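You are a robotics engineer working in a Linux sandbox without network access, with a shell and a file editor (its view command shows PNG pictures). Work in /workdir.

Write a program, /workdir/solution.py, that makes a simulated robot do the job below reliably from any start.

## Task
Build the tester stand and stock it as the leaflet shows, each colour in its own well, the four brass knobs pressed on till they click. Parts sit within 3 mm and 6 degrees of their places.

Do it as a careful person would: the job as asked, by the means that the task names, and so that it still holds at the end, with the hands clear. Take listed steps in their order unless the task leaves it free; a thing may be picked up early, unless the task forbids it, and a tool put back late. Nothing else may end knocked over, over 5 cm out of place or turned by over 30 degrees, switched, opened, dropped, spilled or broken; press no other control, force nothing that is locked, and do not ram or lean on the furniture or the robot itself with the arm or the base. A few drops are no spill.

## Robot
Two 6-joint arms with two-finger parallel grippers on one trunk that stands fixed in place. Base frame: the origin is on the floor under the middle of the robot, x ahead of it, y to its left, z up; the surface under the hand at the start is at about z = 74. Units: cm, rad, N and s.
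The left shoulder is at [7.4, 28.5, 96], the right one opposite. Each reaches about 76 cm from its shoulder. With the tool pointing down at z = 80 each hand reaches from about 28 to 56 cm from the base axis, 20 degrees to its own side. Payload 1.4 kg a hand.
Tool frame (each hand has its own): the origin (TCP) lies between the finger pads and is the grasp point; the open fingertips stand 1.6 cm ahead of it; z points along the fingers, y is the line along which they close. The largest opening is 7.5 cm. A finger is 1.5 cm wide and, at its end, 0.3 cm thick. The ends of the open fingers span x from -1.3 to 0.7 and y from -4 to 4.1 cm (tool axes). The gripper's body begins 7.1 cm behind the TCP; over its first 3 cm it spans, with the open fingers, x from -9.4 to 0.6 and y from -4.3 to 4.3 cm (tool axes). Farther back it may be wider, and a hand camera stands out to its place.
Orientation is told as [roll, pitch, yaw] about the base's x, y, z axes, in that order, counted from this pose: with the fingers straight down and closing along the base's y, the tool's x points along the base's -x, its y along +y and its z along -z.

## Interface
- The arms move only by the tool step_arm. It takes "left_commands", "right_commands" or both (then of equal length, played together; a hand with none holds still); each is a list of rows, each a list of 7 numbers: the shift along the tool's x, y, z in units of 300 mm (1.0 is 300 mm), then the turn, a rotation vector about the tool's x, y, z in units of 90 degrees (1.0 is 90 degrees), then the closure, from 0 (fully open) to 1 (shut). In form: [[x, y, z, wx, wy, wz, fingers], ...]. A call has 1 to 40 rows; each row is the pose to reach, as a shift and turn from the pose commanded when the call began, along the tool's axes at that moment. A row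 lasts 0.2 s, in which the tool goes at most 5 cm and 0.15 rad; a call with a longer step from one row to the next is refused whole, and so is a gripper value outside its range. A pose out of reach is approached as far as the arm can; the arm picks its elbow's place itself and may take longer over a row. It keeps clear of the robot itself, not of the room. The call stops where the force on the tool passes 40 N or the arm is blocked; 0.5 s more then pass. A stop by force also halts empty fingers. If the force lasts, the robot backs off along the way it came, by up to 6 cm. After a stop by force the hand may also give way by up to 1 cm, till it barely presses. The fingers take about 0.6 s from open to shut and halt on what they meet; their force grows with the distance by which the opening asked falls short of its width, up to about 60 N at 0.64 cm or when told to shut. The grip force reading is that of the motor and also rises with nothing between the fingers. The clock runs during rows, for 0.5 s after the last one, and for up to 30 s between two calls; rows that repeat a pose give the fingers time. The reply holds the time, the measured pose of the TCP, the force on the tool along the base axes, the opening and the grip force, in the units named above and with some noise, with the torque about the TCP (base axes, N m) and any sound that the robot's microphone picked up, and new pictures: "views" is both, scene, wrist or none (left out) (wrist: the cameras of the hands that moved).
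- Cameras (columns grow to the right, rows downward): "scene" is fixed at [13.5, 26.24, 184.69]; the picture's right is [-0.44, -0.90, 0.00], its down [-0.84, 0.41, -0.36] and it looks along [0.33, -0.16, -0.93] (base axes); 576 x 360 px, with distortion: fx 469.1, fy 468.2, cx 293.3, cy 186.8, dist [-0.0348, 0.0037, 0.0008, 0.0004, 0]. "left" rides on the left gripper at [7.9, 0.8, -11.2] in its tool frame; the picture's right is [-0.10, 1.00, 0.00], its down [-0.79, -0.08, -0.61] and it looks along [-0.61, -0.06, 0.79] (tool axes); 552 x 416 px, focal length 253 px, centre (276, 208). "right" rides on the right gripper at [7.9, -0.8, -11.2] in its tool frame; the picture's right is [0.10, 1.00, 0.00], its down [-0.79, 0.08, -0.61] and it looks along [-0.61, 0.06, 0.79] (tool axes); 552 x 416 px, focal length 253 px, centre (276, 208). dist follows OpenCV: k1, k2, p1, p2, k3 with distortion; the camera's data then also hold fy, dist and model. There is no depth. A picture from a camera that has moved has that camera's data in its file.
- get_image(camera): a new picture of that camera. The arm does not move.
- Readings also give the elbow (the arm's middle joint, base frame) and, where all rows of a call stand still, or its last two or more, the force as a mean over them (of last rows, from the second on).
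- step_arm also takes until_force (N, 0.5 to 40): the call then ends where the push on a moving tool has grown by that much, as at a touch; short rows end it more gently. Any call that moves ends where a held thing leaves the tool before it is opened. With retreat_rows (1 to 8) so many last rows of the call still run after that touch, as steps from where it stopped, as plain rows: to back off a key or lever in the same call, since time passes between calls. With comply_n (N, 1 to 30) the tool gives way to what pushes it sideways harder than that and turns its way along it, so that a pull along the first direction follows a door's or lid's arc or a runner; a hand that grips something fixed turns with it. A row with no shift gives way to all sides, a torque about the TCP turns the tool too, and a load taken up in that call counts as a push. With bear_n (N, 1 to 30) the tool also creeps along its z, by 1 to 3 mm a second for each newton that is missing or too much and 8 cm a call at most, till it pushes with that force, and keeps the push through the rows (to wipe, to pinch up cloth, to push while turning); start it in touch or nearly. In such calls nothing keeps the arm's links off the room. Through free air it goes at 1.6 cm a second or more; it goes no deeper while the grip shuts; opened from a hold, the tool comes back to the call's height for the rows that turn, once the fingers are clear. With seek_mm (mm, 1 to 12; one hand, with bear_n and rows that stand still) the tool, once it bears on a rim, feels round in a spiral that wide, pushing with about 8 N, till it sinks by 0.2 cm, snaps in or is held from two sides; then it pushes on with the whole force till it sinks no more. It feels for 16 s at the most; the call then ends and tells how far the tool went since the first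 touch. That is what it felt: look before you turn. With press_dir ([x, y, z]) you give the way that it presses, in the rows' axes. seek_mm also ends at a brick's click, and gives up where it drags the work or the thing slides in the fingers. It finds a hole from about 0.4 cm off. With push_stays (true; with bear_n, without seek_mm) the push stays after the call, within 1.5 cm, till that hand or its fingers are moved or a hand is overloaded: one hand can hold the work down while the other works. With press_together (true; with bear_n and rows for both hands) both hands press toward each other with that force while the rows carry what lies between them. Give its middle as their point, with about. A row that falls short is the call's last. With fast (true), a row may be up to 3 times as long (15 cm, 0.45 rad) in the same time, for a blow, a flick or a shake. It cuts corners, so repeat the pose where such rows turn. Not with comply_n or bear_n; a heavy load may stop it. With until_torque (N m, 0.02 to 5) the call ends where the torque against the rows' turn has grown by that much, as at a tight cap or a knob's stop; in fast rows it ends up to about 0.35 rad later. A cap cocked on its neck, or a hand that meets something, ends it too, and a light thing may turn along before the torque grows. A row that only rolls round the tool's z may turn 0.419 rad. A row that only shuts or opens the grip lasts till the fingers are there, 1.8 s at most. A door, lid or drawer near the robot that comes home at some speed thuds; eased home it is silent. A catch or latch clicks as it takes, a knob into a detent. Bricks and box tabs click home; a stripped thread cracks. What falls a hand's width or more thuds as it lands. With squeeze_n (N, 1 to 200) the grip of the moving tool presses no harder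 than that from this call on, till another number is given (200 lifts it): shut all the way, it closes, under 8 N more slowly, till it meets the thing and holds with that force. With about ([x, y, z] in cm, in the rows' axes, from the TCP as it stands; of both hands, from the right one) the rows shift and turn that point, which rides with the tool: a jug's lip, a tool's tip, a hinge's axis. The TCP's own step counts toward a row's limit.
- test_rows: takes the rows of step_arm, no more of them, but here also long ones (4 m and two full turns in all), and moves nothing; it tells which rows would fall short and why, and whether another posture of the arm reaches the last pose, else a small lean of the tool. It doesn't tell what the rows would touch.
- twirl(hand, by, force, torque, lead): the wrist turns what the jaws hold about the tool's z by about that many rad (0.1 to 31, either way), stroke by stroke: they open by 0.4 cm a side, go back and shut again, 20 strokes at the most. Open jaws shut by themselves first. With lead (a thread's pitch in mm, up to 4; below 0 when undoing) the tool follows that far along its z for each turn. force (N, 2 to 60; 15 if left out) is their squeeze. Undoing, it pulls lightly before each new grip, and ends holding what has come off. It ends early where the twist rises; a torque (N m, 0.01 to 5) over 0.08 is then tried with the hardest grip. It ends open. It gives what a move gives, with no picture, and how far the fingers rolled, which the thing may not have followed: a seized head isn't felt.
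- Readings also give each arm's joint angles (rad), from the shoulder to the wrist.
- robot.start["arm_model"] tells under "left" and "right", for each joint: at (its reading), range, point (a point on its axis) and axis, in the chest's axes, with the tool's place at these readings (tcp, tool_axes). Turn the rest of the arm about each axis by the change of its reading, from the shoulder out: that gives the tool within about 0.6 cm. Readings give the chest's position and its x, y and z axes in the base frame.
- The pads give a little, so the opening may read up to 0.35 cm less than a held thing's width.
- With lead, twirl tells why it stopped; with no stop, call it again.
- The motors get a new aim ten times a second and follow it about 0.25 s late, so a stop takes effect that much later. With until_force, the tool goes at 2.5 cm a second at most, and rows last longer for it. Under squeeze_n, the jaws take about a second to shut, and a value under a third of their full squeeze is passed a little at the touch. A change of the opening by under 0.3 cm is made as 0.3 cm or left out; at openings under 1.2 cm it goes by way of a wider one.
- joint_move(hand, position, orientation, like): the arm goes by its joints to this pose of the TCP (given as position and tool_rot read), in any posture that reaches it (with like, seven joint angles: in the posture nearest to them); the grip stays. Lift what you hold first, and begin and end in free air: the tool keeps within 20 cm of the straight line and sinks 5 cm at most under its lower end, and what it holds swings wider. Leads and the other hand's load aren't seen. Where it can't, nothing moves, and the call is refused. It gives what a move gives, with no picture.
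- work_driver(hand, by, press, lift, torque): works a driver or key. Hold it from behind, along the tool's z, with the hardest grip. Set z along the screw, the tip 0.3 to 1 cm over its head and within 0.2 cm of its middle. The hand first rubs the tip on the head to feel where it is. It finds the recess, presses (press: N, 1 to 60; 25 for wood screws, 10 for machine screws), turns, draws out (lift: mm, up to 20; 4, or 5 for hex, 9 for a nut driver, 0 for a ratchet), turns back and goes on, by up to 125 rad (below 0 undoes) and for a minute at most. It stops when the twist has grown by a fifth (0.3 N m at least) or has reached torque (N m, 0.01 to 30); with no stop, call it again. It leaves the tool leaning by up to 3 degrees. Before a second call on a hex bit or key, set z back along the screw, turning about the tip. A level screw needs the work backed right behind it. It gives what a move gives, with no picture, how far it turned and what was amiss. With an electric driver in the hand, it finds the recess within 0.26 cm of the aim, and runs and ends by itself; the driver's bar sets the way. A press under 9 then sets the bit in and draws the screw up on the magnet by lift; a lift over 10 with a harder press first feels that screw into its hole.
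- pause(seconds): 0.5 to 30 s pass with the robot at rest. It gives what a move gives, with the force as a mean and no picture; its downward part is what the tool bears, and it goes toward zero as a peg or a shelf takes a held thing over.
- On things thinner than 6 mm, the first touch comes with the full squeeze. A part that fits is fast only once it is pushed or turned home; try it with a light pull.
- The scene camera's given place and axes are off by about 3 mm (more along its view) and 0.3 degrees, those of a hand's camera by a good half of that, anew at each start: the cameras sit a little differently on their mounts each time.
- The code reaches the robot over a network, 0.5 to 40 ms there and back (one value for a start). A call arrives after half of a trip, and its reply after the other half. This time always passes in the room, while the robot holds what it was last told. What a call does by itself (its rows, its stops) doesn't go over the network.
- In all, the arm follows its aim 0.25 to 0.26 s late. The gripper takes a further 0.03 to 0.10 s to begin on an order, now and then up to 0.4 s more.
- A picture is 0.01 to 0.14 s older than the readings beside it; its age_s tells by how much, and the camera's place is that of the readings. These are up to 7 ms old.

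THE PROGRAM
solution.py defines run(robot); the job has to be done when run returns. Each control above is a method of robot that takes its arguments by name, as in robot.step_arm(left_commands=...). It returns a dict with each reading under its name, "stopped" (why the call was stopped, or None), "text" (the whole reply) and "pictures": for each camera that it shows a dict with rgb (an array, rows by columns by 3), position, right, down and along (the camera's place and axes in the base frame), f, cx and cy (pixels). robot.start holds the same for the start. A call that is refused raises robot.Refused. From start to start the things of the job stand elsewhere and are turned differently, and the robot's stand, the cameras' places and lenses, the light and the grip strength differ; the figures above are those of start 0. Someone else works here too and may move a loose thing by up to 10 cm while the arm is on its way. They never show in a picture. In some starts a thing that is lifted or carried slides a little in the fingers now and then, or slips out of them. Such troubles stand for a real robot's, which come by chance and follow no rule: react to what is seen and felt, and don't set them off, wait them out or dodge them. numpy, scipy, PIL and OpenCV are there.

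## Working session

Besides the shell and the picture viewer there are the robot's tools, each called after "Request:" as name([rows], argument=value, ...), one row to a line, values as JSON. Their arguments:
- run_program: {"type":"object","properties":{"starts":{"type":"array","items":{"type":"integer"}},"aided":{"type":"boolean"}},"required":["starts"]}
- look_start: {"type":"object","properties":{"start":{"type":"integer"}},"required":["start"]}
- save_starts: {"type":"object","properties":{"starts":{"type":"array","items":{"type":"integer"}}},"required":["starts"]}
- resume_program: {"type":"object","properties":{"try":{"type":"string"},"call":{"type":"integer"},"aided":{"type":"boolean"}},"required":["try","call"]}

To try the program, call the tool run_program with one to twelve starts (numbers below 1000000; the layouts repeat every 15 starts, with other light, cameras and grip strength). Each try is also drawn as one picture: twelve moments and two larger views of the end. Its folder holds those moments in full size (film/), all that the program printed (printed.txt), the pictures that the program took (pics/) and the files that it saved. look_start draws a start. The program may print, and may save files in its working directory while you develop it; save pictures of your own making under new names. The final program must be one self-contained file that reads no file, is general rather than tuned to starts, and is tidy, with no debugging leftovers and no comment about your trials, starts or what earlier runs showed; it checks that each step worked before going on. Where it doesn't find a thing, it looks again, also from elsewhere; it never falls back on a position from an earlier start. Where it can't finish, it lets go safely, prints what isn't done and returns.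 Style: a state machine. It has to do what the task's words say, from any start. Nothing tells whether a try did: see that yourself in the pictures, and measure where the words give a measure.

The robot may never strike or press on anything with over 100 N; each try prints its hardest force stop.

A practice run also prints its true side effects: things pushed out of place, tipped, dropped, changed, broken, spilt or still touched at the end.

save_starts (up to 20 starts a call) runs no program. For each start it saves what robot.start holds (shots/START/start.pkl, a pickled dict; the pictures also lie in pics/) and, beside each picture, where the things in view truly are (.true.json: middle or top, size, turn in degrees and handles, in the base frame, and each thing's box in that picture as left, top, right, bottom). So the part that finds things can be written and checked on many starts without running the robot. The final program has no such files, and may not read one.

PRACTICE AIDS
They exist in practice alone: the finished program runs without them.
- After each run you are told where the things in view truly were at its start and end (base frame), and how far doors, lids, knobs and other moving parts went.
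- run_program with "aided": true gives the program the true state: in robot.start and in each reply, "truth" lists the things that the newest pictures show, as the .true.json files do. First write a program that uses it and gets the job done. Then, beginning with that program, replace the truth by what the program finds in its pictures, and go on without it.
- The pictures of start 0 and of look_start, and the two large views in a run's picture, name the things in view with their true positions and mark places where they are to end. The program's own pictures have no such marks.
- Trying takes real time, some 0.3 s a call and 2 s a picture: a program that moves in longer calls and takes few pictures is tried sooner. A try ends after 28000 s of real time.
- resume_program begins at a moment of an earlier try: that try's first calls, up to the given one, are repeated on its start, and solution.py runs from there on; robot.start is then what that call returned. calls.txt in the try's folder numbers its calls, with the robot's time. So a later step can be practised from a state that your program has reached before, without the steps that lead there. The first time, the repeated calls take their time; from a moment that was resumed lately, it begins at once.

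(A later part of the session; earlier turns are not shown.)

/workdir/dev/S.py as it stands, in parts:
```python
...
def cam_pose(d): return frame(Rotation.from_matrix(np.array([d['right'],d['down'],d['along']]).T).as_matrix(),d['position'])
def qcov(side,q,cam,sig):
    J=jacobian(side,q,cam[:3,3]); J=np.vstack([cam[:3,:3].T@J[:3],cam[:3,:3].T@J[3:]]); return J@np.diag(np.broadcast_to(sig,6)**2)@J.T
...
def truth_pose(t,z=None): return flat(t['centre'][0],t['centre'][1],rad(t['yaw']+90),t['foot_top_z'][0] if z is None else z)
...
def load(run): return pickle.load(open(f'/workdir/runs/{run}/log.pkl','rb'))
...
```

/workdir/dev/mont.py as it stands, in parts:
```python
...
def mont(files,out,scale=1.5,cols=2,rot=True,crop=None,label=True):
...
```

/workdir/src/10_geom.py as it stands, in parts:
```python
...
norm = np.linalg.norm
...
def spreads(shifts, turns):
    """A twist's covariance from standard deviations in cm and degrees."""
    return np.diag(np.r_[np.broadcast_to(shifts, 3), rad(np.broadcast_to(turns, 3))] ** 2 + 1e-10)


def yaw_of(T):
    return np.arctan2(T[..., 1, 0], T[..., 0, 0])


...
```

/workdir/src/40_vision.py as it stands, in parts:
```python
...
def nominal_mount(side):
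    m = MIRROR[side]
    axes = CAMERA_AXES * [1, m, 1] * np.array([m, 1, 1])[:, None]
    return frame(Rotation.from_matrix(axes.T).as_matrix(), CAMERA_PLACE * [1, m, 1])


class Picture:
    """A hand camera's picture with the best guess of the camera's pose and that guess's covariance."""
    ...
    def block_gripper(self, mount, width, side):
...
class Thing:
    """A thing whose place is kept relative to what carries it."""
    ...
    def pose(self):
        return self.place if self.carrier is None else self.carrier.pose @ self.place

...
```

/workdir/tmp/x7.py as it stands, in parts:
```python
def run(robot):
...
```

```bash
cd /workdir && cat src/30_shapes.py src/32_parts.py
```

```text
# ---------------------------------------------------------------- shapes of the things

def line(a, b, step=0.5):
    """Samples along a straight edge: rows of point and direction."""
    a, b = np.array(a, float), np.array(b, float)
    length = norm(b - a)
    trim = min(0.2, length / 3)
    at = np.linspace(trim, length - trim, max(2, int(length / step)))
    along = (b - a) / length
    return np.hstack([a + at[:, None] * along, np.tile(along, (len(at), 1))])


def outline(corners, step=0.5):
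    return np.vstack([line(a, b, step) for a, b in zip(corners, corners[1:] + corners[:1])])


def oblong(x, y, z, half_x, half_y, step=0.5):
    return outline([(x + i * half_x, y + j * half_y, z) for i, j in ((-1, -1), (1, -1), (1, 1), (-1, 1))], step)


def ring(x, y, z, radius, count=20):
    a = np.arange(count) * 2 * np.pi / count
    return np.c_[x + radius * np.cos(a), y + radius * np.sin(a), z + 0 * a, -np.sin(a), np.cos(a), 0 * a]


def block(half_x, half_y, top, bottom=0.0, step=0.5):
    uprights = [line((x, y, bottom), (x, y, top), step) for x in (-half_x, half_x) for y in (-half_y, half_y)]
    return np.vstack([oblong(0, 0, z, half_x, half_y, step) for z in (bottom, top)] + uprights)


class Shape:
    """Edges to look for, and solids that hide and obstruct, about the middle of a thing's underside.

    boxes: (x0, y0, z0, x1, y1, z1). rods: upright cylinders (x, y, radius, z0, z1).
    flanks: stretches of rod (the same five numbers) whose two sides show as edges. glass: rods that hide nothing.
    """

    def __init__(self, edges=(), boxes=(), rods=(), flanks=(), glass=()):
        self.edges = np.vstack(edges) if len(edges) else np.zeros((0, 6))
        self.boxes = np.array(boxes, float).reshape(-1, 6)
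        self.rods = np.array(rods, float).reshape(-1, 5)
        self.flanks = np.array(flanks, float).reshape(-1, 5)
        self.all_rods = np.vstack([self.rods, np.reshape(glass, (-1, 5))])

    def edges_from(self, eye):
        found = [self.edges]
        for x, y, radius, z0, z1 in self.flanks:
            to_eye = eye[:2] - (x, y)
            turn = np.arccos(min(1.0, radius / norm(to_eye)))
            for a in np.arctan2(to_eye[1], to_eye[0]) + np.array([turn, -turn]):
                px, py = x + radius * np.cos(a), y + radius * np.sin(a)
                found.append(line((px, py, z0 - 0.1), (px, py, z1 + 0.1), 0.15))
        return np.vstack(found)

    def hides(self, points, eye, inset=0.06):
        ray = points - eye
        ray[np.abs(ray) < 1e-9] = 1e-9
        hidden = np.zeros(len(points), bool)
        for box in self.boxes:
            a, b = (box[:3] + inset - eye) / ray, (box[3:] - inset - eye) / ray
            enter, leave = np.minimum(a, b).max(1), np.maximum(a, b).min(1)
            hidden |= (enter < leave) & (enter < 1) & (leave > 0)
        for x, y, radius, z0, z1 in self.rods:
            start = eye[:2] - (x, y)
            a, b = (ray[:, :2] ** 2).sum(1), ray[:, :2] @ start
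            root = np.sqrt(np.maximum(b * b - a * (start @ start - (radius - inset) ** 2), 0))
            low, high = (z0 + inset - eye[2]) / ray[:, 2], (z1 - inset - eye[2]) / ray[:, 2]
            enter = np.maximum((-b - root) / a, np.minimum(low, high))
            leave = np.minimum((-b + root) / a, np.maximum(low, high))
            hidden |= (enter < leave) & (enter < 1) & (leave > 0)
        return hidden

    def distance(self, points):
        """How far each point is from the solids; below zero inside."""
        least = np.full(len(points), np.inf)
        for box in self.boxes:
            gap = np.maximum(box[:3] - points, points - box[3:])
            least = np.minimum(least, norm(np.maximum(gap, 0), axis=1) + np.minimum(gap.max(1), 0))
        for x, y, radius, z0, z1 in self.all_rods:
            gap = np.c_[norm(points[:, :2] - (x, y), axis=1) - radius, np.maximum(z0 - points[:, 2], points[:, 2] - z1)]
            least = np.minimum(least, norm(np.maximum(gap, 0), axis=1) + np.minimum(gap.max(1), 0))
        return least


def slab(half_x, half_y, height):
    return -half_x, -half_y, 0, half_x, half_y, height



def wells(x, ys, z, radius, count=20):
    return [ring(x, y, z - 0.04, radius, count) for y in ys]


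def stepped_panel():
    profile = [(-5.5, 0), (5.5, 0), (5.5, HIGH_STEP), (-0.1, HIGH_STEP), (-0.1, LOW_STEP), (-5.5, LOW_STEP)]
    edges = [outline([(x, y, z) for x, z in profile]) for y in (-0.6, 0.6)]
    edges += [line((x, -0.6, z), (x, 0.6, z), 0.3) for x, z in profile]
    pins = ((LOW_PIN_X, LOW_STEP), (HIGH_PIN_X, HIGH_STEP))
    edges += [ring(x, 0, z, 0.29, 10) for x, z in pins]
    return Shape(edges, [slab(5.5, 0.6, LOW_STEP), (-0.1, -0.6, 0, 5.5, 0.6, HIGH_STEP)],
                 [(x, 0, 0.3, z, z + PIN) for x, z in pins], [(x, 0, 0.29, z + 0.1, z + PIN - 0.3) for x, z in pins])


BASE_TOP, SHELF_TOP, RACK_TOP, TRAY_TOP = 2.4, 1.4, 2.0, 1.8
SLOT_X, SIDE_YS, WELL_YS = 3.0, (12.5, -12.5), (7.0, 0.0, -7.0)
FRONT_ROW_X, JAR_Y, HOLDER_YS = -6.6, 9.0, (2.0, -2.0, -6.0, -10.0)
LOW_STEP, HIGH_STEP, LOW_PIN_X, HIGH_PIN_X, PIN = 4.6, 9.0, -2.85, 2.25, 2.2
UPPER_HOLE_X, UPPER_WELL_X, BOARD_SLOT_X = -0.5, -0.72, 1.9
POCKET_YS, TRAY_YS = (-6.05, -11.55), (6.75, 2.25, -2.25, -6.75)
PANEL_DEPTH, BOARD_DEPTH, WELL_DEPTH, JAR_DEPTH, PEG = 1.5, 1.0, 0.7, 0.8, 1.2

BASE = Shape([block(9.8, 15.0, BASE_TOP, 0.3)] + wells(FRONT_ROW_X, [JAR_Y], BASE_TOP, 2.19, 24)
             + [oblong(SLOT_X, y, BASE_TOP - 0.03, 5.57, 0.67) for y in SIDE_YS]
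             + wells(FRONT_ROW_X, HOLDER_YS, BASE_TOP, 0.31, 8), [slab(9.8, 15.0, BASE_TOP)])
PANEL = stepped_panel()
PLAIN_SHELF = Shape([block(2.5, 14.5, SHELF_TOP)] + wells(0, SIDE_YS, SHELF_TOP, 0.35, 10) + wells(0, WELL_YS, SHELF_TOP, 1.63),
                    [slab(2.5, 14.5, SHELF_TOP)])
SLOTTED_SHELF = Shape([block(2.8, 14.5, SHELF_TOP), oblong(BOARD_SLOT_X, 0, SHELF_TOP - 0.03, 0.25, 8.08)]
                      + wells(UPPER_HOLE_X, SIDE_YS, SHELF_TOP, 0.35, 10) + wells(UPPER_WELL_X, WELL_YS, SHELF_TOP, 1.63),
                      [slab(2.8, 14.5, SHELF_TOP)])
BOARD = Shape([block(0.2, 8.0, 12.5)], [slab(0.2, 8.0, 12.5)])
RACK = Shape([block(6.3, 13.25, RACK_TOP)] + [oblong(0, y, RACK_TOP - 0.03, 5.6, 0.7) for y in POCKET_YS], [slab(6.3, 13.25, RACK_TOP)])
TRAY = Shape([block(4.2, 9.0, TRAY_TOP)], [slab(4.2, 9.0, TRAY_TOP)])
KNOB = Shape([ring(0, 0, 0, 0.675, 16), ring(0, 0, 1.74, 0.59, 16)], rods=[(0, 0, 0.68, 0, 1.75)],
             flanks=[(0, 0, 0.675, 0.1, 1.0), (0, 0, 0.66, 1.3, 1.6)])
HOLDER = Shape([ring(0, 0, PEG, 0.59, 16), ring(0, 0, 3.4, 0.59, 16)] + [line((0, y, 3.8), (0, y, 8.4), 0.3) for y in (-0.36, 0.36)],
               [(-0.07, -0.35, 3.4, 0.07, 0.35, 8.4)], [(0, 0, 0.6, PEG, 3.4), (0, 0, 0.28, 0, PEG)],
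               [(0, 0, 0.59, PEG + 0.1, 3.3), (0, 0, 0.27, 0.3, PEG - 0.1)])
TESTER = Shape([ring(0, 0, 8.2, 0.845, 16), ring(0, 0, 6.33, 0.845, 16), ring(0, 0, 3.81, 1.535, 24), ring(0, 0, 1.98, 1.535, 24),
                ring(0, 0, 0.98, 1.28)], rods=[(0, 0, 0.85, 5.5, 8.2), (0, 0, 1.3, 1.0, 5.3), (0, 0, 1.54, 1.98, 3.81)],
               flanks=[(0, 0, 0.845, 6.5, 8.0), (0, 0, 1.28, 4.0, 4.9), (0, 0, 1.535, 2.1, 3.7), (0, 0, 1.28, 1.1, 1.7)],
               glass=[(0, 0, 1.54, 0, 5.9)])
JAR = Shape([ring(0, 0, z, r, 24) for z, r in ((4.95, 2.04), (3.7, 2.07), (2.9, 2.1), (1.66, 2.1), (0.1, 2.05))],
            rods=[(0, 0, 2.08, 0, 5.0)], flanks=[(0, 0, 2.06, 0.4, 1.6), (0, 0, 2.07, 4.0, 4.7)])
```

```bash
cd /workdir && cat src/40_vision.py dev/S.py dev/meas.py dev/xarm.py dev/mk.sh dev/lx.py
```

```text
# ---------------------------------------------------------------- pictures

CAMERA_PLACE = np.array([7.9, 0.8, -11.2])
CAMERA_AXES = np.array([[-0.096, 0.9954, 0.001], [-0.786, -0.076, -0.6135], [-0.6107, -0.059, 0.7897]])
FINGER = np.array([(0.65, 0.0, 1.3), (0.65, 0.3, 1.3), (-0.7, 0.0, 1.5), (-0.7, 0.3, 1.5), (0.65, 0.7, -1.6), (-3.1, 0.0, -1.6),
                   (0.65, 2.4, -5.2), (-5.2, 0.0, -3.9), (0.65, 2.4, -7.1), (0.65, 0.0, -7.1), (-5.2, 0.0, -7.1)])


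def nominal_mount(side):
    m = MIRROR[side]
    axes = CAMERA_AXES * [1, m, 1] * np.array([m, 1, 1])[:, None]
    return frame(Rotation.from_matrix(axes.T).as_matrix(), CAMERA_PLACE * [1, m, 1])


class Picture:
    """A hand camera's picture with the best guess of the camera's pose and that guess's covariance."""

    def __init__(self, data, pose, covariance):
        self.rgb = np.ascontiguousarray(data["rgb"])
        self.focal = data["f"]
        self.centre = np.array([data["cx"] - 0.5, data["cy"] - 0.5])
        self.pose, self.covariance = pose, covariance
        self.size = np.array(self.rgb.shape[1::-1])
        self.blocked = np.zeros(self.rgb.shape[:2], np.uint8)
        white = np.percentile(self.rgb[:self.size[1] // 2:4, ::4], 90, axis=(0, 1))
        self.colour = self.rgb.astype(np.float32) / white.astype(np.float32)
        self.smooth = cv2.GaussianBlur(self.colour ** 0.8, (0, 0), 0.6)
        self.responses = {}

    def pixels(self, in_camera):
        return in_camera[..., :2] / np.maximum(in_camera[..., 2:], 0.5) * self.focal + self.centre

    def block_out(self, in_camera, margin):
        hull = cv2.convexHull(np.clip(self.pixels(in_camera), -5000, 5000).round().astype(np.int32))
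        cv2.fillConvexPoly(self.blocked, hull, 1)
        cv2.polylines(self.blocked, [hull], True, 1, 2 * margin + 1)

    def block_gripper(self, mount, width, side):
        to_camera = inv(mount)
        for sign in (1, -1):
            finger = (FINGER + [0, width / 2, 0]) * [1, sign, 1]
            for part in (finger[:6], finger[4:]):
                self.block_out(apply(to_camera, part), 4)
        body = [(0.7, y, z) for y in (-6.5, 6.5) for z in (-6.7, -11.0)]
        self.block_out(apply(to_camera, body), 4)

    def shows(self, pixels):
        inside = ((pixels > 3) & (pixels < self.size - 4)).all(-1)
        index = np.clip(pixels.round().astype(int), 0, self.size - 1)
        return inside & (self.blocked[index[..., 1], index[..., 0]] == 0)

    def response(self, reach):
        """For eight directions, the strength of the best edge across it within reach pixels."""
        if reach not in self.responses:
            gx, gy = (cv2.Sobel(self.smooth, cv2.CV_32F, *order) / 8 for order in ((1, 0), (0, 1)))
            xx, xy, yy = (gx * gx).sum(2), (gx * gy).sum(2), (gy * gy).sum(2)
            strength = np.minimum(np.sqrt(xx + yy) / 0.08, 1) * (self.blocked == 0)
            direction = np.arctan2(2 * xy, xx - yy)
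            disc = cv2.getStructuringElement(cv2.MORPH_ELLIPSE, (2 * reach + 1, 2 * reach + 1))
            maps = [strength * np.maximum(np.cos(direction - k * np.pi / 4), 0) ** 2 for k in range(8)]
            self.responses[reach] = np.array([cv2.GaussianBlur(cv2.dilate(m, disc), (0, 0), reach / 2) for m in maps])
        return self.responses[reach]

    def nearest_edges(self, pixels, normals, reach):
        """Along each normal, the offset of the likeliest edge within reach pixels, and how clear it is (0 to 1)."""
        offsets = np.arange(-reach - 1.5, reach + 1.6, 0.5)
        tangents = normals[:, ::-1] * (1, -1)
        profile = 0
        for aside in (-1, 0, 1):
            at = (pixels[:, None] + offsets[:, None] * normals[:, None] + aside * tangents[:, None]).astype(np.float32)
            profile = profile + cv2.remap(self.smooth, at[..., 0], at[..., 1], cv2.INTER_LINEAR, borderMode=cv2.BORDER_REPLICATE) / 3
        slope = norm(profile[:, 2:] - profile[:, :-2], axis=2)
        before, here, after, offsets = slope[:, :-2], slope[:, 1:-1], slope[:, 2:], offsets[2:-2]
        merit = np.sqrt(here) * ((here >= before) & (here >= after)) * np.exp(-0.5 * (offsets / reach) ** 2)
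        best = np.arange(len(pixels)), merit.argmax(1)
        fine = 0.25 * (before[best] - after[best]) / np.minimum(before[best] - 2 * here[best] + after[best], -1e-9)
        clarity = np.clip((here[best] - 0.015) / 0.06, 0, 1) * (merit[best] > 0)
        return offsets[best[1]] + np.clip(fine, -0.5, 0.5), clarity


class Fit:
    """Matches the edges of things that move as one to a picture.

    The unknowns are a twist of the camera and a twist of the first thing, each in its own axes,
    and each is held to zero by its covariance.
    """

    def __init__(self, picture, group, covariance, others=(), camera_covariance=None):
        self.picture = picture
        self.origin = group[0].pose
        self.group = [(t.shape, inv(self.origin) @ t.pose) for t in group]
        self.solids = self.group + [(t.shape, inv(self.origin) @ t.pose) for t in others if t not in group]
        self.prior = np.eye(12) * 1e-10
        self.prior[:6, :6] += picture.covariance if camera_covariance is None else camera_covariance
        self.prior[6:, 6:] += covariance
        self.guess = inv(picture.pose) @ self.origin
        self.x = np.zeros(12)
        self.spread = self.prior
        self.share = self.count = self.support = 0

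    def relative(self, x):
        return inv(twist(x[:6])) @ self.guess @ twist(x[6:])

    def visible_edges(self, x):
        eye = inv(self.relative(x))[:3, 3]
        edges = []
        for shape, T in self.group:
            own = shape.edges_from(apply(inv(T), eye))
            edges.append(np.hstack([apply(T, own[:, :3]), own[:, 3:] @ T[:3, :3].T]))
        edges = np.vstack(edges)
        for shape, T in self.solids:
            back = inv(T)
            edges = edges[~shape.hides(apply(back, edges[:, :3]), apply(back, eye))]
        return edges

    def project(self, T, edges):
        points = apply(T, edges[:, :3])
        pixels = self.picture.pixels(points)
        along = self.picture.pixels(points + 0.01 * edges[:, 3:] @ T[:3, :3].T) - pixels
        along /= norm(along, axis=1, keepdims=True) + 1e-12
        return points, pixels, along[:, ::-1] * (-1, 1)

    def refine(self, x, reaches, edges):
        picture, information = self.picture, np.linalg.inv(self.prior)
        spread, misses, clarity = self.prior, np.zeros(0), np.zeros(0)
        for reach in reaches:
            points, pixels, normals = self.project(self.relative(x), edges)
            seen = picture.shows(pixels) & (points[:, 2] > 1)
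            if seen.sum() < 6:
                return x, spread, np.zeros(0), np.zeros(0)
            own, normals = edges[seen, :3], normals[seen]
            offsets, clarity = picture.nearest_edges(pixels[seen], normals, reach)
            targets = pixels[seen] + offsets[:, None] * normals
            for _ in range(4):
                T = self.relative(x)
                points = apply(T, own)
                misses = ((targets - picture.pixels(points)) * normals).sum(1)
                pull = np.c_[normals, -(normals * points[:, :2]).sum(1) / points[:, 2]] * picture.focal / points[:, 2:]
                own_pull = pull @ T[:3, :3]
                J = np.c_[-pull, -np.cross(points, pull), own_pull, np.cross(own, own_pull)]
                weights = clarity / (1 + (misses / (0.25 * reach)) ** 2) / (0.4 * reach) ** 2
                spread = np.linalg.inv(J.T @ (J * weights[:, None]) + information)
                x = x + spread @ (J.T @ (weights * misses) - information @ x)
        return x, spread, misses, clarity

    def candidates(self, edges, draws, keep):
        """Random twists under which the edges fall best on edges of the picture."""
        edges = edges[::max(1, len(edges) // 120)]
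        rng = np.random.default_rng(0)
        xs = rng.multivariate_normal(np.zeros(12), self.prior, draws, method="eigh")
        points, pixels, normals = self.project(self.guess, edges)
        own = edges[:, :3] + xs[:, None, 6:9] + np.cross(xs[:, None, 9:], edges[:, :3])
        moved = apply(self.guess, own)
        moved = moved - xs[:, None, :3] - np.cross(xs[:, None, 3:6], moved)
        at = self.picture.pixels(moved)
        seen = self.picture.shows(at)
        index = np.clip(at.round().astype(int), 0, self.picture.size - 1)
        bins = np.round(np.arctan2(normals[:, 1], normals[:, 0]) * 8 / np.pi).astype(int) % 8
        scores = np.where(seen, self.picture.response(3)[bins, index[..., 1], index[..., 0]] - 0.3, 0).sum(1)
        chosen = []
        for i in np.argsort(-scores)[:200]:
            if all(np.abs(at[i] - at[k]).mean() > 2.5 for k in chosen):
                chosen.append(i)
            if len(chosen) == keep:
                break
        return xs[chosen]

    def run(self, search=0):
        """Fits, from the guess alone or also from the best of so many random twists."""
        edges = self.visible_edges(self.x)
        starts = [np.zeros(12)] + (list(self.candidates(edges, search, 6)) if search and len(edges) else [])
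        information, best = np.linalg.inv(self.prior), -np.inf
        for x in starts:
            x, _, misses, clarity = self.refine(x, (7, 4, 2.5), edges)
            merit = (clarity * np.exp(-0.5 * (misses / 0.6) ** 2) - 0.25).sum() - 0.5 * x @ information @ x
            if merit > best:
                best, self.x = merit, x
        self.edges = self.visible_edges(self.x)
        self.x, self.spread, misses, clarity = self.refine(self.x, (2.5, 1.5, 1.5), self.edges)
        self.count = len(misses)
        self.support = int(((np.abs(misses) < 0.8) & (clarity > 0.1)).sum())
        self.share = self.support / max(self.count, 1)
        self.surprise = np.sqrt(self.x @ information @ self.x)
        self.camera, self.pose = self.picture.pose @ twist(self.x[:6]), self.origin @ twist(self.x[6:])
        return self


class Thing:
    """A thing whose place is kept relative to what carries it."""

    def __init__(self, name, shape, place=None, carrier=None):
        self.name, self.shape, self.place, self.carrier = name, shape, place, carrier

    @property
    def pose(self):
        return self.place if self.carrier is None else self.carrier.pose @ self.place

    def move_to(self, pose):
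        self.place = pose if self.carrier is None else inv(self.carrier.pose) @ pose

    def put_on(self, carrier, place=None):
        pose = self.pose
        self.carrier, self.place = carrier, place
        if place is None:
            self.move_to(pose)
import glob,sys,pickle,time
sys.path.insert(0,'/workdir/dev')
exec(compile(''.join(open(f).read() for f in sorted(glob.glob('/workdir/src/*.py'))),'all','exec'))
from mont import mont
np.set_printoptions(precision=2,suppress=True,linewidth=170)
def read_pose(r,side): return frame(Rotation.from_euler('xyz',r[side+'_tool_rot']).as_matrix()@TOOL_DOWN,r[side+'_position'])
def cam_pose(d): return frame(Rotation.from_matrix(np.array([d['right'],d['down'],d['along']]).T).as_matrix(),d['position'])
def qcov(side,q,cam,sig):
    J=jacobian(side,q,cam[:3,3]); J=np.vstack([cam[:3,:3].T@J[:3],cam[:3,:3].T@J[3:]]); return J@np.diag(np.broadcast_to(sig,6)**2)@J.T
def draw(fits,k=2):
    pic=fits[0].picture; im=cv2.resize(cv2.cvtColor(pic.rgb,cv2.COLOR_RGB2BGR),None,fx=k,fy=k,interpolation=cv2.INTER_CUBIC)
    for f in fits:
        P,px,n=f.project(f.relative(f.x),f.edges); s=pic.shows(px)
        if not s.any(): continue
        o,c=pic.nearest_edges(px[s],n[s],1.5)
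        for q,oo,cc in zip(px[s],o,c): cv2.circle(im,tuple(((q+.5)*k-.5).round().astype(int)),1,(0,255,0) if abs(oo)<.8 and cc>.1 else (0,0,255),-1)
    return im
def truth_pose(t,z=None): return flat(t['centre'][0],t['centre'][1],rad(t['yaw']+90),t['foot_top_z'][0] if z is None else z)
def rectify(pic,Trel,o,du,dv,w,h,k=60,ticks=.5):
    # plane through o (object frame); picture right = du, up = dv; spans +-w, +-h
    U,V=np.meshgrid(np.arange(-w,w,1/k),np.arange(h,-h,-1/k)); o,du,dv=map(np.array,(o,du,dv))
    uv=pic.pixels(apply(Trel,o+U[...,None]*du+V[...,None]*dv)).astype(np.float32)
    im=cv2.remap(cv2.cvtColor((255*(pic.rgb/255.)**.75).astype(np.uint8),cv2.COLOR_RGB2BGR),uv[...,0],uv[...,1],cv2.INTER_CUBIC)
    u0,v0=o@du,o@dv
    for u in np.arange(np.ceil((u0-w)/ticks)*ticks,u0+w,ticks):
        c=int(round((u-u0+w)*k)); im[:8,c:c+1]=(0,255,255); im[::10,c:c+1]=(0,255,255); cv2.putText(im,'%g'%round(u*du.sum(),2),(c-10,20),0,.35,(0,255,255))
    for v in np.arange(np.ceil((v0-h)/ticks)*ticks,v0+h,ticks):
        r=int(round((v0+h-v)*k)); im[r:r+1,:8]=(0,255,255); im[r:r+1,::10]=(0,255,255); cv2.putText(im,'%g'%round(v,2),(10,r+4),0,.35,(0,255,255))
    return im
def load(run): return pickle.load(open(f'/workdir/runs/{run}/log.pkl','rb'))
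def rawpic(l,sig=[.01,.015,.02,.03,.03,.04]):
    side=l['side'];d=l['r']['pictures'][side];cam=cam_pose(d);q=inverse(side,read_pose(l['r'],side))
    pic=Picture(d,cam,qcov(side,q,cam,sig)+spreads(.2,.3)); pic.block_gripper(nominal_mount(side),l['r'][side+'_width'],side); return pic
def plot(series,xr,yr,title='',w=300,h=260,gs=10):
    im=np.full((h,w,3),255,np.uint8); X=lambda x:int((x-xr[0])/(xr[1]-xr[0])*w); Y=lambda y:int((yr[1]-y)/(yr[1]-yr[0])*h)
    for g in np.arange(-100,101)*gs: c=(0,0,0) if g==0 else (220,220,220); cv2.line(im,(X(g),0),(X(g),h),c); cv2.line(im,(0,Y(g)),(w,Y(g)),c)
    for (xs,ys),c in zip(series,[(200,0,0),(0,0,220),(0,150,0),(200,0,200)]*5):
        for x,y in zip(xs,ys): cv2.circle(im,(X(x),Y(y)),2,c,-1)
    cv2.putText(im,title,(3,12),0,.45,(0,0,0)); cv2.rectangle(im,(0,0),(w-1,h-1),0); return im
# joint fit of scene parameters and one camera pose per picture
def scene_edges(things,eye):
    E=[]
    for t in things:
        own=t.shape.edges_from(apply(inv(t.pose),eye)); E.append(np.hstack([apply(t.pose,own[:,:3]),own[:,3:]@t.pose[:3,:3].T]))
    return np.vstack(E)
def measure(build,P,pics,reaches=(5,4,3,2,2,1.5,1.5),others=(),quiet=False):
    names=list(P); p0=np.array([P[k][0] for k in names],float); sig=np.array([P[k][1] for k in names],float); p=p0.copy()
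    cams=[pic.pose.copy() for pic in pics]
    for reach in reaches:
        th=build(**dict(zip(names,p))); dth=[build(**dict(zip(names,p+1e-7*e))) for e in np.eye(len(p))]
        H=np.diag(1/sig**2); b=H@(p0-p); back=[]; sh=[]
        for pic,C in zip(pics,cams):
            eye=C[:3,3]; E=scene_edges(th,eye); keep=np.ones(len(E),bool)
            D=[scene_edges(d,eye) for d in dth]; D=np.array([(d[:,:3]-E[:,:3])/1e-7 if len(d)==len(E) else 0*E[:,:3] for d in D])
            for t in list(th)+list(others): B=inv(t.pose); keep&=~t.shape.hides(apply(B,E[:,:3]),apply(B,eye))
            T=inv(C); pts=apply(T,E[:,:3]); px=pic.pixels(pts); al=pic.pixels(pts+.01*E[:,3:]@T[:3,:3].T)-px; al/=norm(al,axis=1,keepdims=True)+1e-12; n=al[:,::-1]*(-1,1)
            keep&=pic.shows(px)&(pts[:,2]>1); pts,px,n,D=pts[keep],px[keep],n[keep],D[:,keep]
            o,c=pic.nearest_edges(px,n,reach); w=c/(1+(o/(.3*reach))**2)/(.4*reach)**2
            pull=np.c_[n,-(n*pts[:,:2]).sum(1)/pts[:,2]]*pic.focal/pts[:,2:]
            A=np.c_[-pull,-np.cross(pts,pull)]; Bm=((pull@T[:3,:3])[None]*D).sum(2).T
            I=np.linalg.inv(pic.covariance); x=untwist(inv(pic.pose)@C)
            AA=np.linalg.inv(A.T@(A*w[:,None])+I); AB=A.T@(Bm*w[:,None]); a=A.T@(w*o)-I@x
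            H=H+Bm.T@(Bm*w[:,None])-AB.T@AA@AB; b=b+Bm.T@(w*o)-AB.T@AA@a; back.append((AA,AB,a)); sh.append(((np.abs(o)<.8)&(c>.1)).mean())
        d=np.linalg.solve(H,b); p=p+d
        cams=[C@twist(AA@(a-AB@d)) for C,(AA,AB,a) in zip(cams,back)]
    sd=np.sqrt(np.diag(np.linalg.inv(H)))
    if not quiet: print(' '.join(f'{k}={v:.3f}±{s:.3f}' for k,v,s in zip(names,p,sd))); print('share',np.array(sh))
    return dict(zip(names,p)),cams
def show(pic,C,things,k=2,crop=True,others=()):
    im=cv2.resize(cv2.cvtColor((255*(pic.rgb/255.)**.8).astype(np.uint8),cv2.COLOR_RGB2BGR),None,fx=k,fy=k,interpolation=cv2.INTER_CUBIC); eye=C[:3,3]
    E=scene_edges(things,eye)
    for t in list(things)+list(others): B=inv(t.pose); E=E[~t.shape.hides(apply(B,E[:,:3]),apply(B,eye))]
    T=inv(C); pts=apply(T,E[:,:3]); px=pic.pixels(pts); al=pic.pixels(pts+.01*E[:,3:]@T[:3,:3].T)-px; al/=norm(al,axis=1,keepdims=True)+1e-12; n=al[:,::-1]*(-1,1)
    s=pic.shows(px)&(pts[:,2]>1); px,n=px[s],n[s]
    if not len(px): return im[:10,:10]
    o,c=pic.nearest_edges(px,n,1.5)
    for q,oo,cc in zip(px,o,c): cv2.circle(im,tuple(((q+.5)*k-.5).round().astype(int)),1,(0,255,0) if abs(oo)<.8 and cc>.1 else (255,0,255),-1)
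    if crop: lo=np.maximum((px.min(0)-12)*k,0).astype(int); hi=((px.max(0)+12)*k).astype(int); im=im[lo[1]:hi[1],lo[0]:hi[0]]
    return im
def located(l,B,search=3000):
    pic=rawpic(l); f=Fit(pic,[Thing('b',BASE,B)],spreads(0,0)).run(search); return pic,f


import pickle,time
LOG=[]
def read_pose(r,side): return frame(Rotation.from_euler('xyz',r[side+'_tool_rot']).as_matrix()@TOOL_DOWN,r[side+'_position'])
class X:
    def __init__(s,robot):
        s.r=robot; s.g={'left':0.,'right':0.}; s.take(robot.start); s.c={k:v.copy() for k,v in s.q.items()}
    def take(s,r):
        s.last=r; s.q={k:inverse(k,read_pose(r,k)) for k in('left','right')}
    def log(s,tag,r):
        s.take(r); LOG.append(dict(tag=tag,r={k:v for k,v in r.items() if k not in('truth',)},c={k:v.copy() for k,v in s.c.items()},q=s.q,truth=r.get('truth') if r.get('pictures') else None))
        ex=[k+str(r[k]) for k in r if 'reach' in k or 'sound' in k]
        if ex or r['stopped']: print('!!',tag,ex,r['stopped'])
        return r
    def sync(s,side,q):
        T=forward(side,q); s.c[side]=q.copy()
        return s.log('sync',s.r.joint_move(hand=side,position=T[:3,3].tolist(),orientation=Rotation.from_matrix(T[:3,:3]@TOOL_DOWN).as_euler('xyz').tolist()))
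    def play(s,paths,tag='',**kw):
        a={}
        for side,qs in paths.items():
            B=inv(forward(side,s.c[side])); a[side+'_commands']=[[*map(float,untwist(B@forward(side,q))/([30]*3+[np.pi/2]*3)),s.g[side]] for q in qs]; s.c[side]=np.array(qs[-1])
        return s.log(tag,s.r.step_arm(**a,**kw))
    def go(s,goals,hold=1,step=3.5,**kw):
        n=1
        for side,q in goals.items():
            assert joint_room(q)>0,(side,q)
            d=untwist(inv(forward(side,s.c[side]))@forward(side,q)); n=max(n,int(np.ceil(max(norm(d[:3])/step,np.abs(q-s.c[side]).max()/.09,norm(d[3:])/.1))))
        return s.play({side:[s.c[side]+(q-s.c[side])*(i+1)/n for i in range(n)]+[q]*hold for side,q in goals.items()},**kw)
def Q(side,x,y,z,yaw=0,pitch=0): return inverse(side,tool_pose((x,y,z),rad(yaw),rad(pitch)))
def save(): pickle.dump(LOG,open('log.pkl','wb'))
#!/bin/bash
# mk.sh experiment.py : geometry + experiment arm + experiment
cd /workdir; cat src/10_geom.py src/20_kin.py dev/xarm.py $1 > solution.py; python3 -c "import solution"
import sys,pickle,cv2
sys.path.insert(0,'/workdir/dev')
from mont import mont
# lx.py out scale cols run:tag ...
ims=[]
for a in sys.argv[4:]:
    run,tag=a.split(':'); L=pickle.load(open(f'/workdir/runs/{run}/log.pkl','rb'))
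    for i,l in enumerate(L):
        if tag in(l['tag'],str(i),'*'): ims+=[cv2.cvtColor(p['rgb'],cv2.COLOR_RGB2BGR) for p in l['r'].get('pictures',{}).values()]
mont(ims,sys.argv[1],float(sys.argv[2]),int(sys.argv[3]))
```

```bash
cd /workdir && cat dev/mont.py && cat solution.py | tail -40 && python3 dev/lx.py tmp/m.png 1 3 007_start0:near 007_start0:far 007_start0:base 007_start0:leaflet && ls runs start0/pics
```

```text
import cv2,numpy as np,sys
def mont(files,out,scale=1.5,cols=2,rot=True,crop=None,label=True):
    ims=[]
    for f in files:
        im=cv2.imread(f) if isinstance(f,str) else f
        if crop: im=im[crop[1]:crop[3],crop[0]:crop[2]]
        if rot: im=cv2.rotate(im,cv2.ROTATE_180)
        im=cv2.resize(im,None,fx=scale,fy=scale,interpolation=cv2.INTER_CUBIC)
        if isinstance(f,str) and label: cv2.putText(im,f.split('/')[-1],(5,15),0,.5,(0,255,255),1)
        ims.append(im)
    H=max(i.shape[0] for i in ims);W=max(i.shape[1] for i in ims)
    ims=[cv2.copyMakeBorder(i,0,H-i.shape[0],0,W-i.shape[1],0) for i in ims]
    while len(ims)%cols: ims.append(ims[0]*0)
    cv2.imwrite(out,np.vstack([np.hstack(ims[i:i+cols]) for i in range(0,len(ims),cols)]))
if __name__=='__main__':
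    mont(sys.argv[4:],sys.argv[1],float(sys.argv[2]),int(sys.argv[3]))
        if ex or r['stopped']: print('!!',tag,ex,r['stopped'])
        return r
    def sync(s,side,q):
        T=forward(side,q); s.c[side]=q.copy()
        return s.log('sync',s.r.joint_move(hand=side,position=T[:3,3].tolist(),orientation=Rotation.from_matrix(T[:3,:3]@TOOL_DOWN).as_euler('xyz').tolist()))
    def play(s,paths,tag='',**kw):
        a={}
        for side,qs in paths.items():
            B=inv(forward(side,s.c[side])); a[side+'_commands']=[[*map(float,untwist(B@forward(side,q))/([30]*3+[np.pi/2]*3)),s.g[side]] for q in qs]; s.c[side]=np.array(qs[-1])
        return s.log(tag,s.r.step_arm(**a,**kw))
    def go(s,goals,hold=1,step=3.5,**kw):
        n=1
        for side,q in goals.items():
            assert joint_room(q)>0,(side,q)
            d=untwist(inv(forward(side,s.c[side]))@forward(side,q)); n=max(n,int(np.ceil(max(norm(d[:3])/step,np.abs(q-s.c[side]).max()/.09,norm(d[3:])/.1))))
        return s.play({side:[s.c[side]+(q-s.c[side])*(i+1)/n for i in range(n)]+[q]*hold for side,q in goals.items()},**kw)
def Q(side,x,y,z,yaw=0,pitch=0): return inverse(side,tool_pose((x,y,z),rad(yaw),rad(pitch)))
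def save(): pickle.dump(LOG,open('log.pkl','wb'))
def run(robot):
    x=X(robot); rng=np.random.default_rng(int(abs(robot.start['right_position'][1])*100))
    try:
        x.sync('left',Q('left',30,14,100,-10,14)); x.sync('right',Q('right',29,-31,101,0,12))
        x.go({'left':Q('left',29,30,101,0,12),'right':x.c['right']},hold=2,views='wrist',tag='near')
        x.go({'left':Q('left',42,30,98,0,30),'right':Q('right',42,-29,97,0,27)},hold=2,views='wrist',tag='far')
        x.go({'left':Q('left',34,9,98,-15,20)},hold=2,views='wrist',tag='base')
        x.go({'left':Q('left',34,30,98,0,20),'right':Q('right',34,-11,98,15,20)},hold=2,views='wrist',tag='base')
        x.go({'right':Q('right',50,-14,92,5,42)},hold=2,views='wrist',tag='leaflet')
        x.go({'right':Q('right',40,-25,95,0,30)},hold=0)
        d=rng.uniform(34,56); p=rng.uniform(15,50); 
        while min(joint_room(Q('left',d,30,94,0,p)),1)<.15: p+=3
        home={'left':Q('left',d,30,94,0,p),'right':Q('right',d,-30,94,0,p)}
        x.go(home,hold=2,tag='home')
        for i in range(70):
            paths={}
            for side in home:
                lag=np.array([8,25,16,14,14,14])*1e-3
                c=x.q[side]+rng.choice([-1,1],6)*rng.uniform(.3,1.9,6)*lag+np.clip(home[side]-x.q[side],-.01,.01)*.3
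                paths[side]=[c,c]
            x.play(paths,tag='jog')
    finally: save()
runs:
002_start1
003_start0
004_start0
005_start0
006_start0
006_start1
006_start2
007_start0
007_start1
007_start10
007_start11
007_start2
007_start3
007_start4
007_start5
007_start6
007_start7
007_start8
007_start9

start0/pics:
000_left.json
000_left.png
000_right.json
000_right.png
000_scene.json
000_scene.png
```

View /workdir/tmp/m.png

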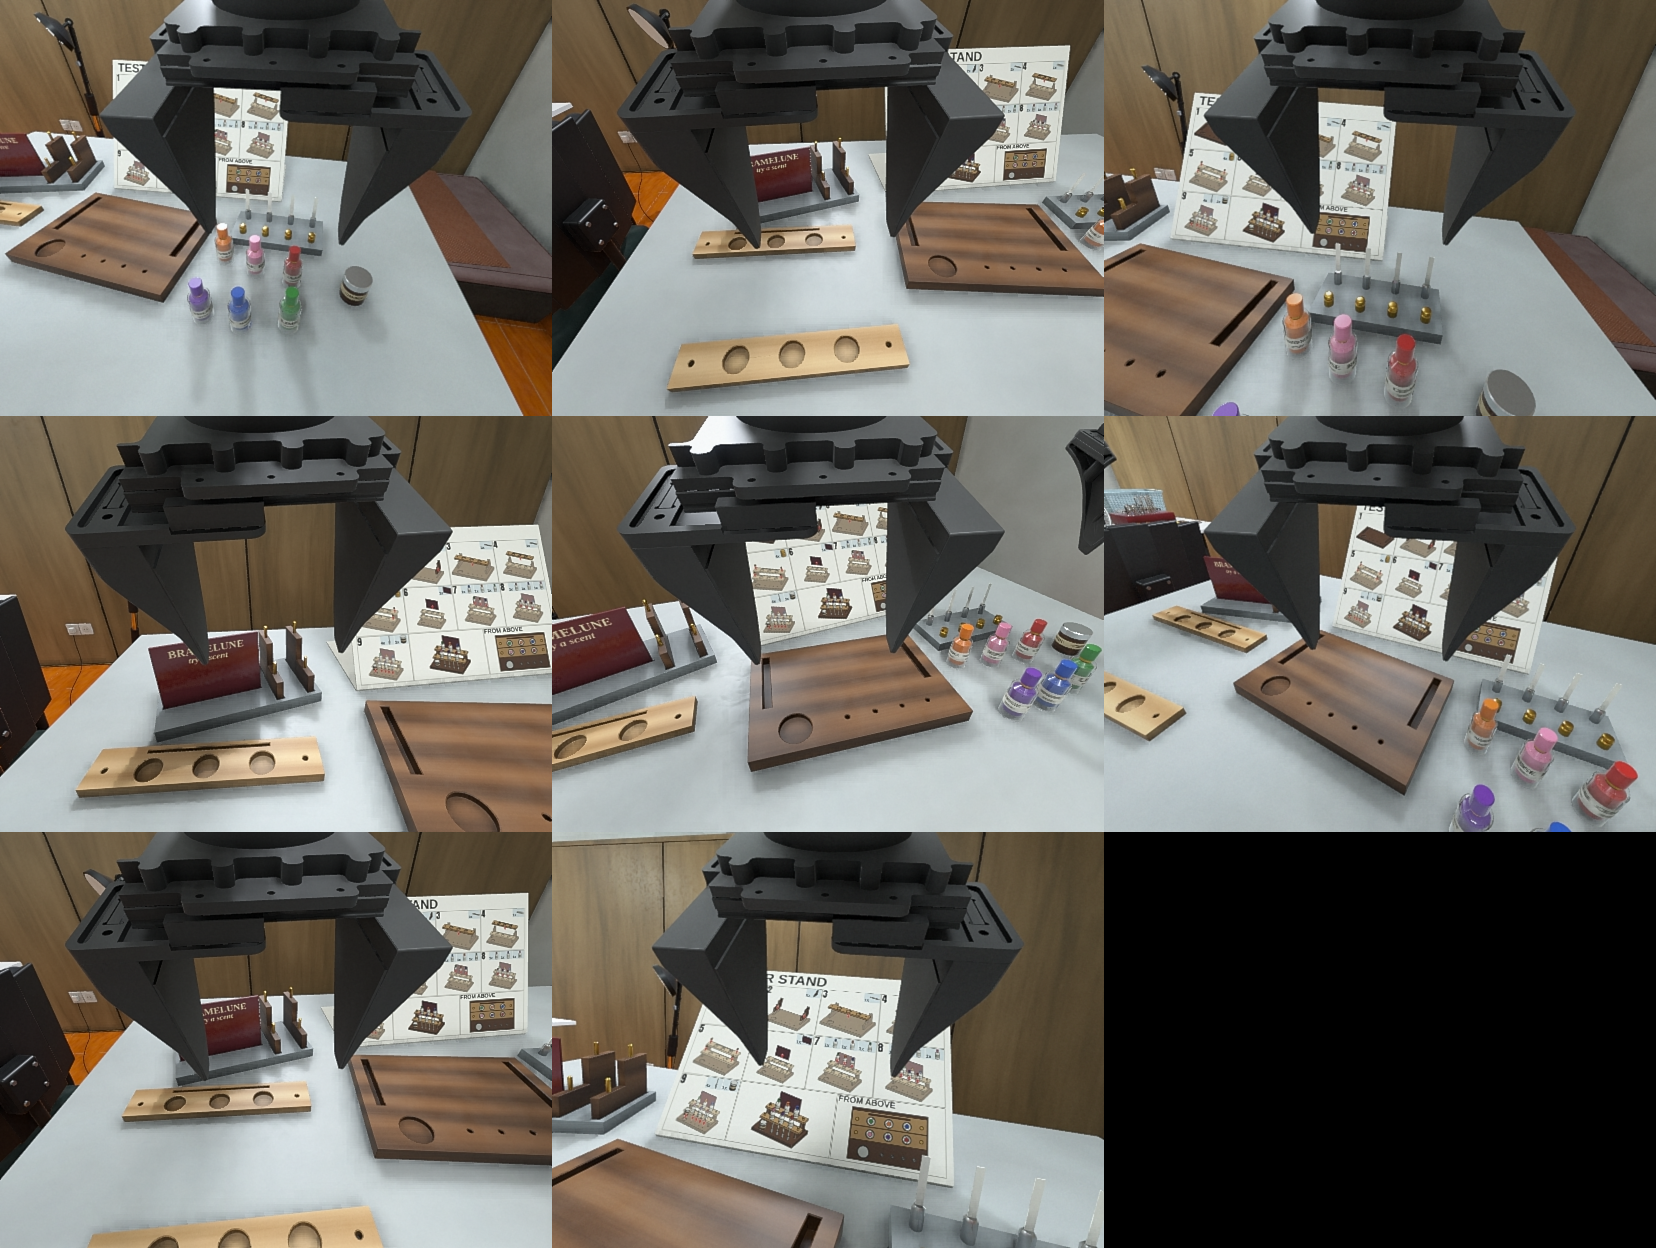

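View /workdir/start0/pics/000_scene.png

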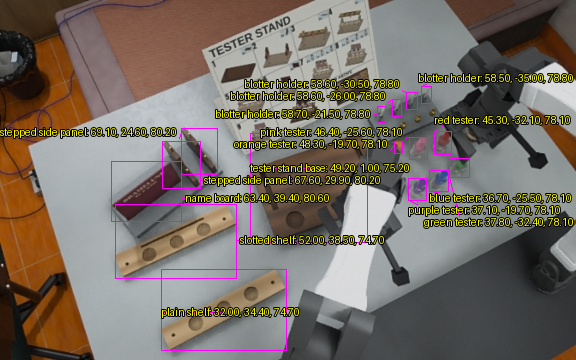

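```bash
cd /workdir && cat > tmp/lf.py <<'E'
exec(open('dev/S.py').read())
ims=[]
for s in range(12):
    L=load(f'007_start{s}')
    l=[l for l in L if l['tag']=='leaflet'][0]
    im=cv2.cvtColor(l['r']['pictures']['right']['rgb'],cv2.COLOR_RGB2BGR)
    ims.append(im[30:300,110:500])
mont(ims,'tmp/m.png',1.1,4)
for s in range(15):
    import json
    seen={}
    for f in glob.glob(f'shots/{s}/pics/*.true.json'):
        d=json.load(open(f)); d=d if isinstance(d,list) else d.get('things',d)
        for t in d: seen[(t['name'],tuple(t['centre']))]=t
    if s==0: print(list(seen.values())[0])
    print(s,sorted(k[0].split()[0] for k in seen if 'tester' in k[0] and 'base' not in k[0]))
E
python3 tmp/lf.py
```

```text
{'name': 'tester stand base', 'centre': [49.2, 1.0, 75.2], 'size': [30.0, 19.6, 2.4], 'yaw': -96.0, 'tilt': 0, 'foot_top_z': [74.0, 76.4], 'box': [166, 180, 371, 275]}
0 ['blue', 'green', 'orange', 'pink', 'purple', 'red']
1 ['blue', 'green', 'orange', 'pink', 'purple', 'red']
2 ['blue', 'green', 'orange', 'pink', 'purple', 'red']
3 ['blue', 'green', 'orange', 'pink', 'purple', 'red']
4 ['blue', 'green', 'orange', 'pink', 'purple', 'red']
5 ['blue', 'green', 'orange', 'pink', 'purple', 'red']
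6 ['blue', 'green', 'orange', 'pink', 'purple', 'red']
7 ['blue', 'green', 'orange', 'pink', 'purple', 'red']
8 ['blue', 'green', 'orange', 'pink', 'purple', 'red']
9 ['blue', 'green', 'orange', 'pink', 'purple', 'red']
10 ['blue', 'green', 'orange', 'pink', 'purple', 'red']
11 ['blue', 'green', 'orange', 'pink', 'purple', 'red']
12 ['blue', 'green', 'orange', 'pink', 'purple', 'red']
13 ['blue', 'green', 'orange', 'pink', 'purple', 'red']
14 ['blue', 'green', 'orange', 'pink', 'purple', 'red']
```

View /workdir/tmp/m.png

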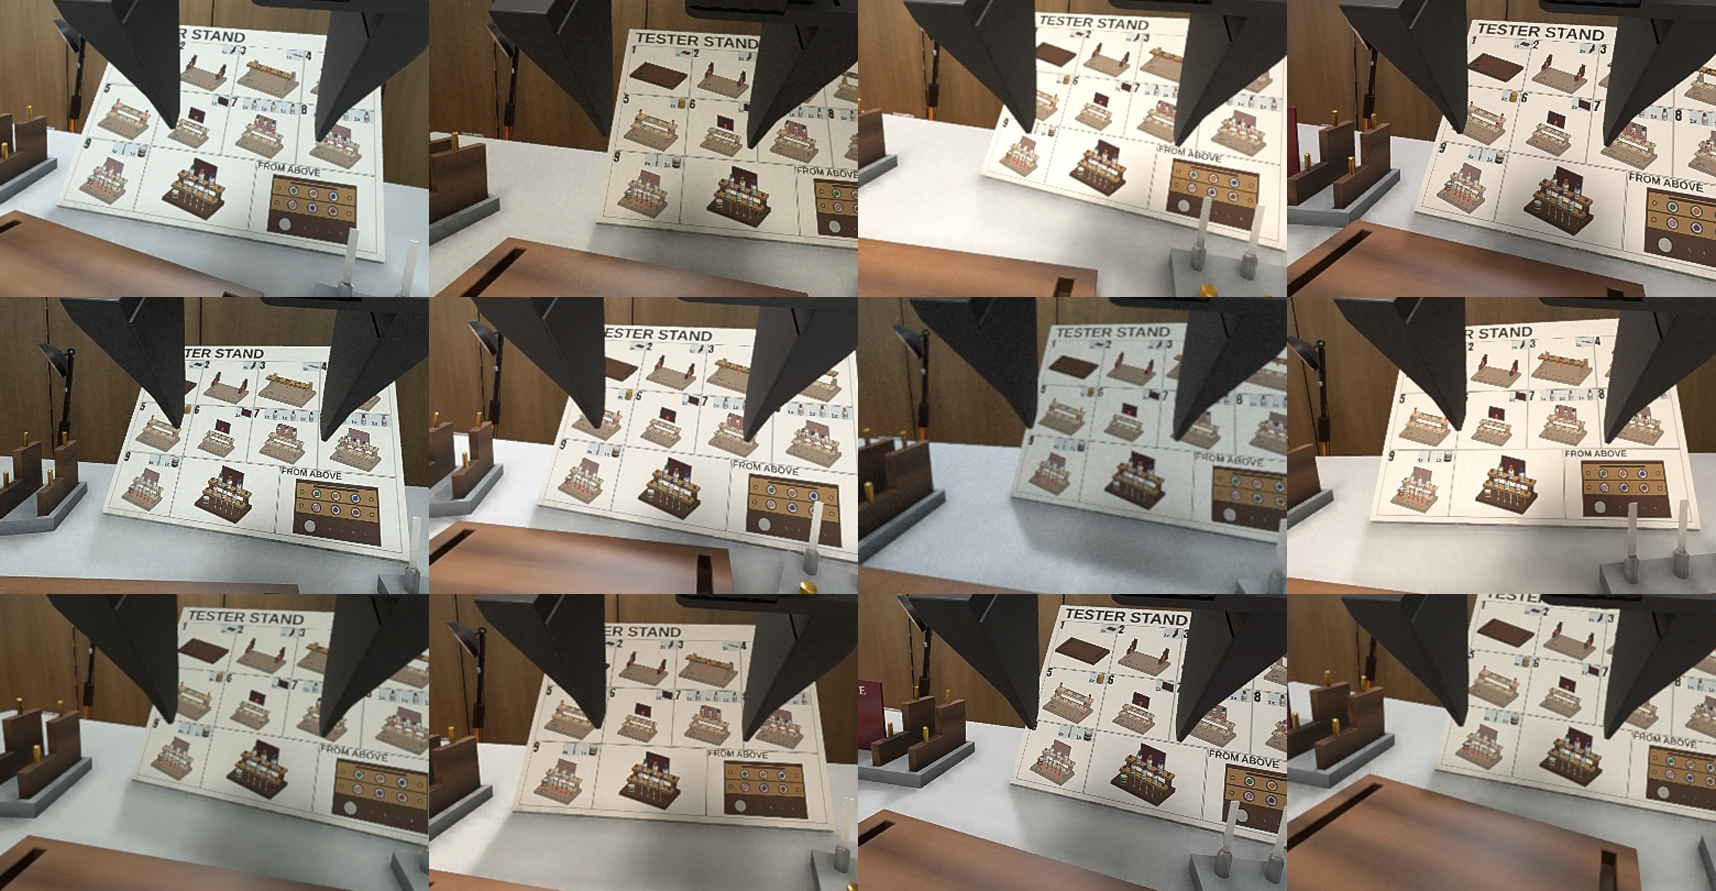

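```bash
cd /workdir && cat > tmp/common.py <<'E'
exec(open('dev/S.py').read()); exec(open('dev/meas.py').read())
import json
def truths(s):
    seen={}
    for f in glob.glob(f'shots/{s}/pics/*.true.json'):
        d=json.load(open(f)); d=d if isinstance(d,list) else d.get('things',d)
        for t in d: seen[(t['name'],tuple(t['centre']))]=t
    return list(seen.values())
def pics_of(L,tags=None,sig=[.01,.02,.015,.025,.035,.07]):
    out=[]
    for l in L:
        for side,d in l['r'].get('pictures',{}).items():
            if side=='scene' or (tags and l['tag'] not in tags): continue
            cam=cam_pose(d); q=l['q'][side]
            pic=Picture(d,cam,qcov(side,q,cam,sig)+spreads(.2,.3)); pic.block_gripper(nominal_mount(side),l['r'][side+'_width'],side); pic.side=side; pic.tag=l['tag']; pic.q=q; out.append(pic)
    return out
E
cat > tmp/lf2.py <<'E'
exec(open('tmp/common.py').read())
s=0; T=truths(s); B=truth_pose([t for t in T if 'base' in t['name']][0])
P=pics_of(load('007_start0'))
ims=[]
for p in P:
    f=Fit(p,[Thing('b',BASE,B)],spreads(0,0)).run(4000); print(p.tag,p.side,f.share,f.count,f.surprise); p.pose=f.camera; p.covariance=f.spread[:6,:6]*9+spreads(.05,.1)
def tri(obs):
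    A=0;b=0
    for i,u,v in obs:
        p=P[i]; d=p.pose[:3,:3]@np.r_[(np.array([551-u,415-v])-p.centre)/p.focal,1]; d/=norm(d); M=np.eye(3)-np.outer(d,d); A=A+M; b=b+M@p.pose[:3,3]
    return np.linalg.solve(A,b)
print('BL',tri([(2,1168-1104,240),(3,357,689-416),(7,657-552,1135-832)]))
print('BR',tri([(2,1385-1104,260),(7,953-552,1185-832),(6,528,1032-832),(0,283,200)]))
print('TL',tri([(0,113,60),(2,1194-1104,93)]))
print('TR',tri([(1,1070-552,45),(6,528,893-832),(3,539,525-416)]))
print(B[:3,3],np.degrees(yaw_of(B)))
E
python3 tmp/lf2.py
```

```text
near right 0.9874371859296482 398 2.450897883530192
near left 0.9943820224719101 356 1.2074717139413709
far right 0.975 240 2.5334435901524466
far left 0.98989898989899 198 1.8173879461429256
base left 0.9455040871934605 367 1.42282715070376
base right 0.9880668257756563 419 2.796177811007308
base left 0.994413407821229 358 1.4432825726011347
leaflet right 0.9508196721311475 122 1.1074093596595418
BL [65.35 14.24 74.34]
BR [ 68.01 -27.97  74.36]
TL [ 79.81  14.64 100.55]
TR [ 82.62 -26.97 100.53]
[49.2  1.  74. ] -6.000000000000001
```

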